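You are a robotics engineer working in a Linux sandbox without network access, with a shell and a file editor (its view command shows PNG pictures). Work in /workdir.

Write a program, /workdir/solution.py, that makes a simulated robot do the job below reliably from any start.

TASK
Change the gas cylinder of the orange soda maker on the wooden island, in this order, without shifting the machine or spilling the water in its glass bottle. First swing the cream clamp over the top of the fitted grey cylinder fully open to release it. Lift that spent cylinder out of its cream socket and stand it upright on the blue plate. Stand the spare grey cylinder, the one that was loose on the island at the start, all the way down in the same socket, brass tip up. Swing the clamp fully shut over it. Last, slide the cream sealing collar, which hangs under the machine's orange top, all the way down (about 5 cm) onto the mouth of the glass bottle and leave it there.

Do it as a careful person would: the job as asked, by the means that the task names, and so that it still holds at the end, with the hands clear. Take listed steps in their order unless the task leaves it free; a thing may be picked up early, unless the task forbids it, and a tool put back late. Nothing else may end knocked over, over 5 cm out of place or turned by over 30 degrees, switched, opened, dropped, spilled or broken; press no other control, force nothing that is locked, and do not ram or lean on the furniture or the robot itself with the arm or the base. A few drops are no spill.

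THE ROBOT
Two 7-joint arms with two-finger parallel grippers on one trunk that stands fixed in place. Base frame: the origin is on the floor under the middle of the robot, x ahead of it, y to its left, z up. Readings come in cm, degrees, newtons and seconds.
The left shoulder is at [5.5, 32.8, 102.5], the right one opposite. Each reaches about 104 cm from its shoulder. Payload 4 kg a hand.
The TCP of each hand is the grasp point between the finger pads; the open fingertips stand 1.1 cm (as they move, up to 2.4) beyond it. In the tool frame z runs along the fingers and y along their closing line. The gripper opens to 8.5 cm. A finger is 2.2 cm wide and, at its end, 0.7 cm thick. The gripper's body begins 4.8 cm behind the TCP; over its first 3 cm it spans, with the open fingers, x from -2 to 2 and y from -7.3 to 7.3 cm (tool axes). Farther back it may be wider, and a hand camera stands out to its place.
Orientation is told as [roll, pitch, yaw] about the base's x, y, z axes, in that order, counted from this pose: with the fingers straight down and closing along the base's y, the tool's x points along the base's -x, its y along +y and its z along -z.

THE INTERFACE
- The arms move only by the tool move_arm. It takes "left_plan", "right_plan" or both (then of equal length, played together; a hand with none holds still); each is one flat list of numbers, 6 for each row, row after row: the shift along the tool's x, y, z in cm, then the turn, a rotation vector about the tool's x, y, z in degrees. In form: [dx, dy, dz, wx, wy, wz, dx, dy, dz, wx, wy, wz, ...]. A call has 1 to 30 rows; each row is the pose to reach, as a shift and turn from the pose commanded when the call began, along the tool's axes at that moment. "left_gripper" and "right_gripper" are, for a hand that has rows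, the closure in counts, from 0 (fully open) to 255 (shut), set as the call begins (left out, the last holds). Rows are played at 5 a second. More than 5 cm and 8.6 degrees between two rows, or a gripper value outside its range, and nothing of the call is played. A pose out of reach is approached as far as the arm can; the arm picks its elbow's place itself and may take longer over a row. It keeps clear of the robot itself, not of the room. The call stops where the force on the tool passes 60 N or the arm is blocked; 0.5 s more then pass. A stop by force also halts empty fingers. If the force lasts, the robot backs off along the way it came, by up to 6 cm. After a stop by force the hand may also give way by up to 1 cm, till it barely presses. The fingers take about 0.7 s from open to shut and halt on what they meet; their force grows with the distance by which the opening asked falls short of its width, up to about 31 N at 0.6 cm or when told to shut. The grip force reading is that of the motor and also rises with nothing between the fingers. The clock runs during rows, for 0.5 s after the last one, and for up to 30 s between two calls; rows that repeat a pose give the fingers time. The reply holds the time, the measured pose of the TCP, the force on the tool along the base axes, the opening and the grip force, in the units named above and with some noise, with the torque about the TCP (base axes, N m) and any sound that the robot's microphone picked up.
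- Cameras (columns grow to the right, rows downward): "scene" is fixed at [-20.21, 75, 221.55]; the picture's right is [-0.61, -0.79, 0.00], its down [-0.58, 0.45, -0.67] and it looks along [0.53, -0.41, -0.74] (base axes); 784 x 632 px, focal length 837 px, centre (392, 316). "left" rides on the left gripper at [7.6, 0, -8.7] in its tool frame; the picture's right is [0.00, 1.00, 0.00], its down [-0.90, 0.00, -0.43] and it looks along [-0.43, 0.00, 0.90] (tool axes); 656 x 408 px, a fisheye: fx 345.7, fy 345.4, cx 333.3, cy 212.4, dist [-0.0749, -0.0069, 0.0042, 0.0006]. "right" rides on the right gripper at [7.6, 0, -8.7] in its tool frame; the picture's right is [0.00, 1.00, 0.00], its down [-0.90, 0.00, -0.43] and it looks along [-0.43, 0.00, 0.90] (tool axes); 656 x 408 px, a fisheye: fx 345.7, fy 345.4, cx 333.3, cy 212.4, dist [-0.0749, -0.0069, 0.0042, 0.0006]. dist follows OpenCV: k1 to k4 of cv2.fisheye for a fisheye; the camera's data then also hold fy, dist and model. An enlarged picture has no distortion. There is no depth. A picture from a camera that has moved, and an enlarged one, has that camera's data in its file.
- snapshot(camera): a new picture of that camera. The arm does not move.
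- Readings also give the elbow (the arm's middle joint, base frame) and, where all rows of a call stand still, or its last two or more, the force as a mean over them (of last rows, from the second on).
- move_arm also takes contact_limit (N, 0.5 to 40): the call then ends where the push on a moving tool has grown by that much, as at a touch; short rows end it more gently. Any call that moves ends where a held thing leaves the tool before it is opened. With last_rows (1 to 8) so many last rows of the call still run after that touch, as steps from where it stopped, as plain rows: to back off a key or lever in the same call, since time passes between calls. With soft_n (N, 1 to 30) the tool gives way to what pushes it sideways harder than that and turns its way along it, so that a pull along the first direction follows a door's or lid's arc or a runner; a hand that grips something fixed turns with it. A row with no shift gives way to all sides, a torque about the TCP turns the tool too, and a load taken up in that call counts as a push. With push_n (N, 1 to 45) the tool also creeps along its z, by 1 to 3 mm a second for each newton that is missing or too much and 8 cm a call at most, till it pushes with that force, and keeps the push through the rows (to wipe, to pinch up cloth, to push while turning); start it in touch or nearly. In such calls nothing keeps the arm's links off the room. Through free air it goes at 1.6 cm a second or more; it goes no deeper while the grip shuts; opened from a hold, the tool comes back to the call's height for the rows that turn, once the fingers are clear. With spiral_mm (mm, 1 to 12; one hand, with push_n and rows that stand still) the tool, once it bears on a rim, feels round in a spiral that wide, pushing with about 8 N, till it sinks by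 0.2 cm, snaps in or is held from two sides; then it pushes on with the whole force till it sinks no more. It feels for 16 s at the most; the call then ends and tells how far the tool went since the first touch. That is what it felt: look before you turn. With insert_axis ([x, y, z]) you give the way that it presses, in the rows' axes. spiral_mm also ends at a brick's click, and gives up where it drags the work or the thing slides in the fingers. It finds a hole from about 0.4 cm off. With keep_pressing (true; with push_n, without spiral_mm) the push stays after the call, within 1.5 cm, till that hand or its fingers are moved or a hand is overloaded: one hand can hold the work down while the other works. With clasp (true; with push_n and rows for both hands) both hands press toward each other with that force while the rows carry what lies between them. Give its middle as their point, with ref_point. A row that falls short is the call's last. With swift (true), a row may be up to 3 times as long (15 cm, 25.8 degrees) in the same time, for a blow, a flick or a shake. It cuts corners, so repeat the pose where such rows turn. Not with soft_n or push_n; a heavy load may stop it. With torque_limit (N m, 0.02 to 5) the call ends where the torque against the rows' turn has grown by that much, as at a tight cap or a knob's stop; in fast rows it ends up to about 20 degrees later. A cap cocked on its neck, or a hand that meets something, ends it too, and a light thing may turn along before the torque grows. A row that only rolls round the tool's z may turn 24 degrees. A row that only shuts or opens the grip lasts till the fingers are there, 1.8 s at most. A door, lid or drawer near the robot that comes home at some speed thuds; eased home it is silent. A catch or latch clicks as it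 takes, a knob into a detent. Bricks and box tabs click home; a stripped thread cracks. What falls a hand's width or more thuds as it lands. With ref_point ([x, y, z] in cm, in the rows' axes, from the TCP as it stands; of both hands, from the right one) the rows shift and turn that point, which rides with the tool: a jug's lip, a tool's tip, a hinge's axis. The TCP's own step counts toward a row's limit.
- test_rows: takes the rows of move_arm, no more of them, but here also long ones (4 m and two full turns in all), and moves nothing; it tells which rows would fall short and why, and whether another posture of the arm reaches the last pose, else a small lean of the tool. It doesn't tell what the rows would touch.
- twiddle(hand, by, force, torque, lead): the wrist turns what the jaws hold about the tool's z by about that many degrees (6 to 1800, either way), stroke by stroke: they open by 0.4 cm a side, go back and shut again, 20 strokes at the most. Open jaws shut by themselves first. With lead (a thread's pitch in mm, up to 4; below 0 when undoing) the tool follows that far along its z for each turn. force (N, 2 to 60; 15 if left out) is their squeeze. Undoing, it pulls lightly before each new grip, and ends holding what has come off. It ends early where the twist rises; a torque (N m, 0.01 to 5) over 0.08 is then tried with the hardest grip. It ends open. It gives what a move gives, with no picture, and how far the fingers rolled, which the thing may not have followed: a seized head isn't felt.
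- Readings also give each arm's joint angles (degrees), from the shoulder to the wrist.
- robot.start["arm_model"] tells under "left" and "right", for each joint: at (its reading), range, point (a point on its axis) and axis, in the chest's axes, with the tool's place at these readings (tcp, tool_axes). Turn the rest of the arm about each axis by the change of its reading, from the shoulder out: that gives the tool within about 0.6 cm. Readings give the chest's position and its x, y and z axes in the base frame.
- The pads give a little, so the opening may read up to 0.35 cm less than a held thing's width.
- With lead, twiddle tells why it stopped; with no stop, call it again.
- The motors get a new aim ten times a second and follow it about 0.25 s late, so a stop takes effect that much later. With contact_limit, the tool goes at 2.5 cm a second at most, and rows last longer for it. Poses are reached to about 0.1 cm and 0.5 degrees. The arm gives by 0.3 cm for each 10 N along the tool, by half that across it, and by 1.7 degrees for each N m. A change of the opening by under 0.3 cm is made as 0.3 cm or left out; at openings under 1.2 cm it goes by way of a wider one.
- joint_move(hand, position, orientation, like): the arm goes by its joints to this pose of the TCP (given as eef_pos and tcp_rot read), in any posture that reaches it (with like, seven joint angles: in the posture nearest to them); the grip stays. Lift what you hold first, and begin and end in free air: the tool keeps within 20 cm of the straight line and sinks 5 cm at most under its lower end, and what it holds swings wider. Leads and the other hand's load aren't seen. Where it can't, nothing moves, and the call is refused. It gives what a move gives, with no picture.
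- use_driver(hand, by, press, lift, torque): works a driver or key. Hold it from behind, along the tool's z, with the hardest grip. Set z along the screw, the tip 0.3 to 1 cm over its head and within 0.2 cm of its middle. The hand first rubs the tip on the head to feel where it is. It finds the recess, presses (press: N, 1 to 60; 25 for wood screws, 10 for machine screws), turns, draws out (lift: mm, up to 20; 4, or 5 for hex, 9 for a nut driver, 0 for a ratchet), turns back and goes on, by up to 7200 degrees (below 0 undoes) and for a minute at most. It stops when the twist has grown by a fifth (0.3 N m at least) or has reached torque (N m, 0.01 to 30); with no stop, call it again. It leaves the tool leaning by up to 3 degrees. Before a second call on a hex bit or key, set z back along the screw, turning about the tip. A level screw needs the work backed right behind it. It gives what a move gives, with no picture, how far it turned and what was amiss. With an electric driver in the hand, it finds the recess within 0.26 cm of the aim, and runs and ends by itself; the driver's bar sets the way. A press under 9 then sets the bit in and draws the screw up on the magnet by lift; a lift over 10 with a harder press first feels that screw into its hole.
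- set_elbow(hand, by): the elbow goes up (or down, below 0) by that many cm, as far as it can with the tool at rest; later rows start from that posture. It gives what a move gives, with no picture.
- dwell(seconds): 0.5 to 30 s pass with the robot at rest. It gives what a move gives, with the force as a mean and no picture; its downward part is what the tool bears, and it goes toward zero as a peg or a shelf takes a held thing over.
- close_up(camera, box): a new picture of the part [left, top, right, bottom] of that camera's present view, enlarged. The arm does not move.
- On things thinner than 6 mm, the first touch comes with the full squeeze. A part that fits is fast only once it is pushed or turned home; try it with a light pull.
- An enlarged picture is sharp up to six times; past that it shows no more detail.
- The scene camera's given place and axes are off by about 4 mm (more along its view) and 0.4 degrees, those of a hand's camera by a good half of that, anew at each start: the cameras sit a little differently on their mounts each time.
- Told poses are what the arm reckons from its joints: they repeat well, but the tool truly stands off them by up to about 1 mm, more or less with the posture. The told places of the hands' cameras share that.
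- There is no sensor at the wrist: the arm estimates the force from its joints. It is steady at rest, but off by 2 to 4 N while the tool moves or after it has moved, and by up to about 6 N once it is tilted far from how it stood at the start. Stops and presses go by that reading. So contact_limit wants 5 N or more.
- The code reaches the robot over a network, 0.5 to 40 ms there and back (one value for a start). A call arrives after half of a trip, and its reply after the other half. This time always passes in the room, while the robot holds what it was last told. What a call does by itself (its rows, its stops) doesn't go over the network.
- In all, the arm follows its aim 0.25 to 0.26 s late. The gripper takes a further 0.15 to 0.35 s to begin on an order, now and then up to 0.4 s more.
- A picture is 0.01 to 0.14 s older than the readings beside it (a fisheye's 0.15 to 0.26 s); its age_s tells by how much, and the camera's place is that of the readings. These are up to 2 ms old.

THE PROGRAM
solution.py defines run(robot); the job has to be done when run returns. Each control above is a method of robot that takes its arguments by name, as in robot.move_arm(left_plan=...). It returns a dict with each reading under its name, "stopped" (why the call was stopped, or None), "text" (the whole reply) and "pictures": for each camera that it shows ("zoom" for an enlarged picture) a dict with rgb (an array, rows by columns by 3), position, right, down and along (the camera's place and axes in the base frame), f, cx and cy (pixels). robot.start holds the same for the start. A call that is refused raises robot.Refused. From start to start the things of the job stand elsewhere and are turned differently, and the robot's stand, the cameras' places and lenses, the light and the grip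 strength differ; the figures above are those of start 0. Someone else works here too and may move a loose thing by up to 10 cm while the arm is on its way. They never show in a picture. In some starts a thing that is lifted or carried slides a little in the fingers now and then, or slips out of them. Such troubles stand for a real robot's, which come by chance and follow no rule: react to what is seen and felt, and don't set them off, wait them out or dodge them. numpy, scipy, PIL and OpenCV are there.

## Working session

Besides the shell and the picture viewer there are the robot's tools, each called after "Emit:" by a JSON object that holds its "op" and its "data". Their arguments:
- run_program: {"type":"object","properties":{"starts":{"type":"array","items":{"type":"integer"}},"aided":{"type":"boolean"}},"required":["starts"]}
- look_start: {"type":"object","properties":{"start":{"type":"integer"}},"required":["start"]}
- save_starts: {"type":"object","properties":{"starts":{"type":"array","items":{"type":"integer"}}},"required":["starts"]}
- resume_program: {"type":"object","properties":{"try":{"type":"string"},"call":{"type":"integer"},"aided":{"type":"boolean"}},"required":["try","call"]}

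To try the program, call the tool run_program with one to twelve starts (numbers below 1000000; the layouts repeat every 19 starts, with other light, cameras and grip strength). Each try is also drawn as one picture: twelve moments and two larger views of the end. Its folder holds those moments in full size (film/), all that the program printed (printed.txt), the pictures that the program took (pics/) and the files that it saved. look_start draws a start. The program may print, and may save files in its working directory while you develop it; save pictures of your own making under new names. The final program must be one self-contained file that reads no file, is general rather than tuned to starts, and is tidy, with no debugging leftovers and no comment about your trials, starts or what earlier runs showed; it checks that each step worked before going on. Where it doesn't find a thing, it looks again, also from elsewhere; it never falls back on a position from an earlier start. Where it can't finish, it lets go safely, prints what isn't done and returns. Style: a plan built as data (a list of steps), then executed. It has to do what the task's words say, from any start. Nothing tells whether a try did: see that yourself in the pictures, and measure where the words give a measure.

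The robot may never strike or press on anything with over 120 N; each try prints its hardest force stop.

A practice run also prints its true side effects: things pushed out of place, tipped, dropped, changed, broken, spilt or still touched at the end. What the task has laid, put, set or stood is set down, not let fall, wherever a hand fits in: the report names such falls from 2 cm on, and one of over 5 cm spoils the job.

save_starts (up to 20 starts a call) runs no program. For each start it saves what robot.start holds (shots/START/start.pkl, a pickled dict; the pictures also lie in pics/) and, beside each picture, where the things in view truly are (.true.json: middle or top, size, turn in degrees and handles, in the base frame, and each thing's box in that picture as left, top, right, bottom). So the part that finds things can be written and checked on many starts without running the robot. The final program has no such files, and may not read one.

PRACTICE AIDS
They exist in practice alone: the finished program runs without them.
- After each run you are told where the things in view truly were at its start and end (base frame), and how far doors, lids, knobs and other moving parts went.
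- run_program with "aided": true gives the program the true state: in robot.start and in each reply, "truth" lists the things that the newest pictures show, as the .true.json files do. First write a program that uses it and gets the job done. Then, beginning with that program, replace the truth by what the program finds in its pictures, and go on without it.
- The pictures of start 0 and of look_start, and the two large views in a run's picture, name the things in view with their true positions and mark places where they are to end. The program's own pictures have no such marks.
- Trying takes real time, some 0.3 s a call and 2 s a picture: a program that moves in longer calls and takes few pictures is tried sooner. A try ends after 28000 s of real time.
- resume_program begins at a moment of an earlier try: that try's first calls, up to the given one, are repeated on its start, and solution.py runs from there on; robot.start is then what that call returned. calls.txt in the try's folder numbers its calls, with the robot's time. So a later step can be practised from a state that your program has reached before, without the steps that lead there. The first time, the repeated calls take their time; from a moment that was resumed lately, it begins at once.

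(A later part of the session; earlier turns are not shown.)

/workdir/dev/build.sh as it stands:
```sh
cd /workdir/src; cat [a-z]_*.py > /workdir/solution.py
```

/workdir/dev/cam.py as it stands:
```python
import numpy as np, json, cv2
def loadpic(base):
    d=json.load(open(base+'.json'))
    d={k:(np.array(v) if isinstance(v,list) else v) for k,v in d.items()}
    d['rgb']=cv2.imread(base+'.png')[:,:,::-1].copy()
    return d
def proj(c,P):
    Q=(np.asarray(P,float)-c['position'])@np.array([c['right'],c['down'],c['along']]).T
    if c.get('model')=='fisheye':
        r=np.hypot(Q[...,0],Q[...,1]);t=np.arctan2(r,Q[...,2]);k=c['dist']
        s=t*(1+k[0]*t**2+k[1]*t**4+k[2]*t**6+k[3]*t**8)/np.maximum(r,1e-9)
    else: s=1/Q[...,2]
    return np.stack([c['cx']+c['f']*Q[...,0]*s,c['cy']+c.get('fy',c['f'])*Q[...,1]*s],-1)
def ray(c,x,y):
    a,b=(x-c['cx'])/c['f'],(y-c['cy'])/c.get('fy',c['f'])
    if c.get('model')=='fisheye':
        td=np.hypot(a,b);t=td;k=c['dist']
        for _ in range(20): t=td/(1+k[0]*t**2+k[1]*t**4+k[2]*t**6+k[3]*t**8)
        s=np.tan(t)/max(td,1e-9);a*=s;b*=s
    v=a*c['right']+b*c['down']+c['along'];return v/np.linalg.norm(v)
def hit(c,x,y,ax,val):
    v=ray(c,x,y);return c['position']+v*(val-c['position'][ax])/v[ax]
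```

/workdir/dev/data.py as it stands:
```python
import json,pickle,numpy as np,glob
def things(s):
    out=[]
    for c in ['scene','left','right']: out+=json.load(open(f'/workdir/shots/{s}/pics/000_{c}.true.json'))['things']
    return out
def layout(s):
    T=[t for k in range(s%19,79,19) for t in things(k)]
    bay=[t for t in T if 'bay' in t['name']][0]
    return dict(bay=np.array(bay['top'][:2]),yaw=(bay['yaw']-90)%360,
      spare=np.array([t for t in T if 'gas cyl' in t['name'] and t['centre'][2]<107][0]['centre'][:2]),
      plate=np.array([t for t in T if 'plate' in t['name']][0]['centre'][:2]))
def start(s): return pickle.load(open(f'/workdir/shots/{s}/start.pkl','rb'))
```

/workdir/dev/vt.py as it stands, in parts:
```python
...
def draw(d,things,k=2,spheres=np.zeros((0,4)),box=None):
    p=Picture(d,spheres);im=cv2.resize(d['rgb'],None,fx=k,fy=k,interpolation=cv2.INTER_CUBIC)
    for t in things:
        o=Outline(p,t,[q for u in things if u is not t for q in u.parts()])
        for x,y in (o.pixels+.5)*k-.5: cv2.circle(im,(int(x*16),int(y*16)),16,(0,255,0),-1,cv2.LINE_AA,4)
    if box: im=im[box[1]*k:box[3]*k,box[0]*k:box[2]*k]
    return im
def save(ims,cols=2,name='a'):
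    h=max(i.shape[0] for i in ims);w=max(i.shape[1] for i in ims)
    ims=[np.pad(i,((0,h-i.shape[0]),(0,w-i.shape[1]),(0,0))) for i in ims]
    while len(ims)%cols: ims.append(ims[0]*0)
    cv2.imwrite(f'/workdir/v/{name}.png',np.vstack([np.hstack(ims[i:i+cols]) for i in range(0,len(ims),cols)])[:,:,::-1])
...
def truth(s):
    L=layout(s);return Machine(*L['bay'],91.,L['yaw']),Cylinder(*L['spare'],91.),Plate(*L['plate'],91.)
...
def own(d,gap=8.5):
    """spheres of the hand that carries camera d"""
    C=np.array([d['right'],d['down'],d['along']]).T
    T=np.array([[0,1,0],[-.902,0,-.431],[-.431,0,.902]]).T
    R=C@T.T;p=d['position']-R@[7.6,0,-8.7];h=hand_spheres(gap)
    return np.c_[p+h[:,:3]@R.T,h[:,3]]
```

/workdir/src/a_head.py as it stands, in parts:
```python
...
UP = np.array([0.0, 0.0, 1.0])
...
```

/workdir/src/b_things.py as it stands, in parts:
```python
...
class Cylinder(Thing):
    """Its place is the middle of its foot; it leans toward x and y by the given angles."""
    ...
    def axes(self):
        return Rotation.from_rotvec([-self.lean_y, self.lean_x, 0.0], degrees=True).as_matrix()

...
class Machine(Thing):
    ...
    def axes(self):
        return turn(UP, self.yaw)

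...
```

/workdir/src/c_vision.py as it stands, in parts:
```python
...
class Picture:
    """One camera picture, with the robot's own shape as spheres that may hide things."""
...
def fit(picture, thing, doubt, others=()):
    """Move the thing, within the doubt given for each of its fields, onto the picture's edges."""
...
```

View /workdir/v/a.png

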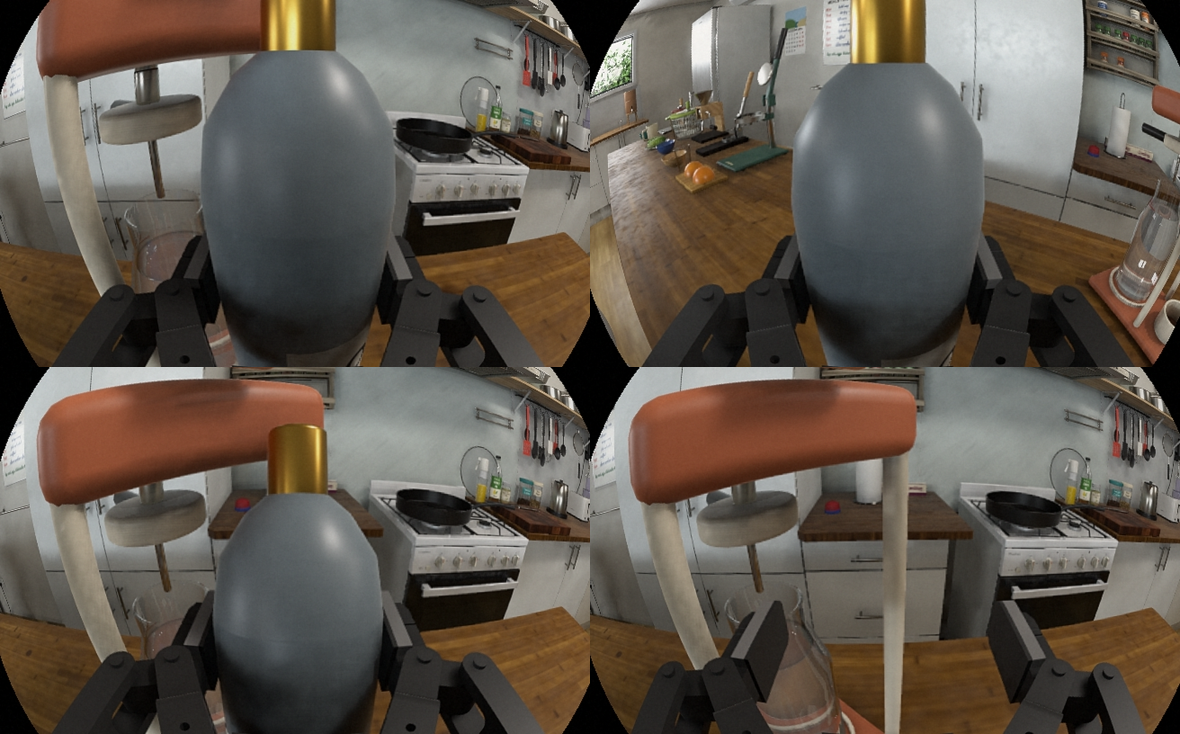

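```bash
cd /workdir; sh dev/build.sh; cat > dev/t.py <<'E'
from vt import *
m,sp,pl=truth(0);m=replace(m,clamp=100)
def tool(d):
    C=np.array([d['right'],d['down'],d['along']]).T
    T=np.array([[0,1,0],[-.902,0,-.431],[-.431,0,.902]]).T
    R=C@T.T;return d['position']-R@[7.6,0,-8.7],R
for n,gap in((39,8.5),(41,6),(44,6),(48,6),(52,6),(54,8.5),(64,8.5),(66,6),(70,6),(73,6)):
    d=loadpic(f'../runs/007_start0/pics/{n:03d}_left');p,R=tool(d);P=Picture(d,own(d,gap))
    for g in (0,1):
        c=Cylinder(*(p-20*UP+g*np.array([.1,.1,.2])),g*.5,g*.5)
        # parametrise about the grip
        t=time.time()
        f=fit(P,c,{"x":1.,"y":1.,"z":.5,"lean_x":2.,"lean_y":2.},[m] )
        a=f.thing;mid=a.place+20*a.axes[:,2]
        print(n,p,(mid-p)@R,np.degrees(a.axes[:,2]@R)[1:],f.hits,f.misses,round(time.time()-t,2))
E
cd dev; python3 t.py
```

```text
39 [ 83.14  28.62 112.78] [ 0.2  -0.04 -0.05] [0.04 1.12] 125 16 0.16
39 [ 83.14  28.62 112.78] [ 0.2  -0.04 -0.05] [0.04 1.14] 125 16 0.06
41 [ 83.1   28.6  112.78] [ 0.2  -0.05 -0.06] [0.07 1.5 ] 98 16 0.05
41 [ 83.1   28.6  112.78] [ 0.2  -0.05 -0.06] [0.07 1.52] 98 16 0.05
44 [ 83.12  28.68 117.19] [ 0.19 -0.05 -0.06] [-0.05  1.29] 97 17 0.1
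44 [ 83.12  28.68 117.19] [ 0.19 -0.05 -0.06] [-0.06  1.47] 96 18 0.06
48 [ 40.37  31.89 114.53] [-0.14 -0.05 -0.08] [-0.06  1.16] 99 15 0.06
48 [ 40.37  31.89 114.53] [-0.14 -0.05 -0.09] [-0.05  1.22] 100 14 0.06
52 [ 40.34  32.02 111.83] [-0.14 -0.05 -0.09] [-0.05  1.14] 100 14 0.05
52 [ 40.34  32.02 111.83] [-0.14 -0.05 -0.09] [-0.05  1.16] 103 11 0.14
54 [ 40.34  32.02 111.83] [-0.15 -0.   -0.15] [0.05 0.8 ] 128 11 0.14
54 [ 40.34  32.02 111.83] [-0.15 -0.   -0.15] [0.05 0.81] 128 11 0.1
64 [ 75.62   2.43 110.93] [ 0.24 -0.06 -0.12] [-0.21  0.85] 127 15 0.06
64 [ 75.62   2.43 110.93] [ 0.24 -0.06 -0.12] [-0.23  0.85] 130 12 0.09
66 [ 75.6    2.33 113.33] [ 0.25 -0.15  0.19] [ 1.76 -0.16] 32 73 0.06
66 [ 75.6    2.33 113.33] [ 0.23 -0.05 -0.06] [-0.07  0.25] 38 77 0.06
70 [ 83.06  28.66 117.21] [0.21 0.06 0.29] [0.46 1.89] 33 78 0.06
70 [ 83.06  28.66 117.21] [0.21 0.06 0.29] [0.44 2.01] 33 77 0.05
73 [ 83.08  28.67 114.88] [-0.95 -0.12  0.07] [2.26 0.55] 34 82 0.06
73 [ 83.08  28.67 114.88] [-0.03 -0.02  0.01] [-1.15  1.66] 23 91 0.07
```

```bash
cd /workdir; cat > dev/t.py <<'E'
from vt import *
m,sp,pl=truth(0)
ims=[]
for n,gap,part in((4,8.5,'clamp'),(6,0,'clamp'),(8,0,'clamp'),(14,0,'clamp'),(19,0,'clamp'),(32,0,'clamp'),(34,8.5,'clamp'),(80,0,'clamp'),(86,0,'clamp'),(91,0,'clamp'),(95,0,'clamp'),(102,0,'clamp'),(104,0,'clamp'),(107,0,'collar'),(109,0,'collar'),(116,0,'collar'),(118,0,'collar'),(123,0,'collar'),(125,0,'collar')):
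    d=loadpic(f'../runs/007_start0/pics/{n:03d}_left');P=Picture(d,own(d,gap))
    t=time.time();oth=[m.fitted] if n<60 else []
    vals,db=((0,25,50,75,100),8.) if part=='clamp' else ((0,1.8,3.6,5.3),.6)
    fits = [fit(P, replace(m, **{part: value}), {"x": 0.1, "y": 0.1, "z": 0.1, "yaw": 0.3, part: db}, oth) for value in vals]
    print(n,P.eye,[(round(float(getattr(f.thing,part)),1),f.hits,f.misses) for f in fits],round(time.time()-t,1))
    if n in(6,32,104,125): ims.append(draw(d,[max(fits,key=lambda f:f.hits-f.misses).thing]+oth,1,own(d,gap)))
save(ims)
E
cd dev; python3 t.py
```

```text
4 [ 58.53  20.83 137.44] [(0.2, 289, 55), (16.3, 273, 72), (45.8, 260, 92), (74.9, 254, 102), (89.5, 256, 97)] 0.7
6 [ 67.3   22.25 131.87] [(0.5, 214, 39), (26.6, 181, 82), (50.4, 161, 110), (79.0, 156, 111), (101.8, 152, 113)] 0.6
8 [ 74.57  23.63 130.56] [(-0.8, 163, 39), (12.7, 140, 64), (48.2, 95, 131), (78.3, 85, 114), (108.9, 89, 103)] 0.5
14 [ 74.49  23.27 133.19] [(5.9, 86, 67), (19.7, 124, 45), (42.9, 98, 86), (88.7, 73, 119), (103.2, 64, 123)] 0.5
19 [ 74.54  24.7  138.17] [(0.0, 70, 27), (23.4, 71, 30), (57.7, 96, 23), (83.7, 61, 54), (110.8, 44, 61)] 0.4
32 [ 62.83  25.41 143.23] [(1.5, 66, 27), (23.8, 63, 42), (44.5, 69, 37), (79.8, 69, 37), (100.7, 91, 12)] 0.4
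34 [ 64.86  12.1  128.44] [(2.1, 256, 129), (25.4, 243, 135), (59.5, 255, 119), (85.7, 263, 110), (99.3, 296, 77)] 0.6
80 [ 62.15  35.91 142.35] [(-1.4, 82, 36), (35.5, 87, 35), (35.9, 87, 35), (73.4, 81, 42), (100.0, 112, 11)] 0.3
86 [ 74.45  30.27 140.62] [(0.0, 0, 0), (25.0, 0, 0), (50.0, 0, 0), (75.0, 0, 0), (100.0, 0, 0)] 0.0
91 [ 74.4   26.35 137.43] [(1.7, 65, 21), (18.9, 65, 22), (46.2, 64, 43), (70.5, 68, 36), (104.6, 45, 54)] 0.4
95 [ 74.37  25.41 135.47] [(-0.2, 88, 15), (33.1, 87, 33), (43.9, 77, 44), (76.9, 60, 69), (94.4, 51, 81)] 0.5
102 [ 74.31  25.37 134.82] [(-2.3, 88, 18), (27.9, 82, 38), (39.7, 80, 44), (75.7, 58, 79), (97.9, 47, 106)] 0.4
104 [ 58.8   25.26 140.36] [(-0.3, 174, 21), (21.8, 156, 40), (47.5, 155, 42), (72.0, 145, 52), (99.3, 139, 55)] 0.5
107 [ 66.24  56.01 138.78] [(-0.1, 264, 39), (1.8, 248, 44), (3.8, 232, 46), (5.9, 224, 36)] 0.4
109 [ 77.12  50.73 130.24] [(-0.0, 147, 33), (1.8, 143, 31), (3.9, 145, 28), (5.3, 142, 31)] 0.3
116 [ 77.22  50.68 125.27] [(0.2, 108, 178), (1.7, 112, 139), (4.6, 143, 62), (4.6, 145, 60)] 0.5
118 [ 77.24  50.76 124.71] [(0.3, 102, 189), (1.8, 117, 165), (5.1, 151, 60), (5.1, 150, 62)] 0.5
123 [ 77.15  50.74 124.59] [(-0.1, 110, 188), (1.9, 115, 170), (3.8, 131, 101), (5.2, 156, 58)] 0.4
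125 [ 67.49  55.14 129.65] [(-0.4, 301, 143), (1.6, 299, 142), (5.2, 352, 89), (5.2, 353, 88)] 0.6
```

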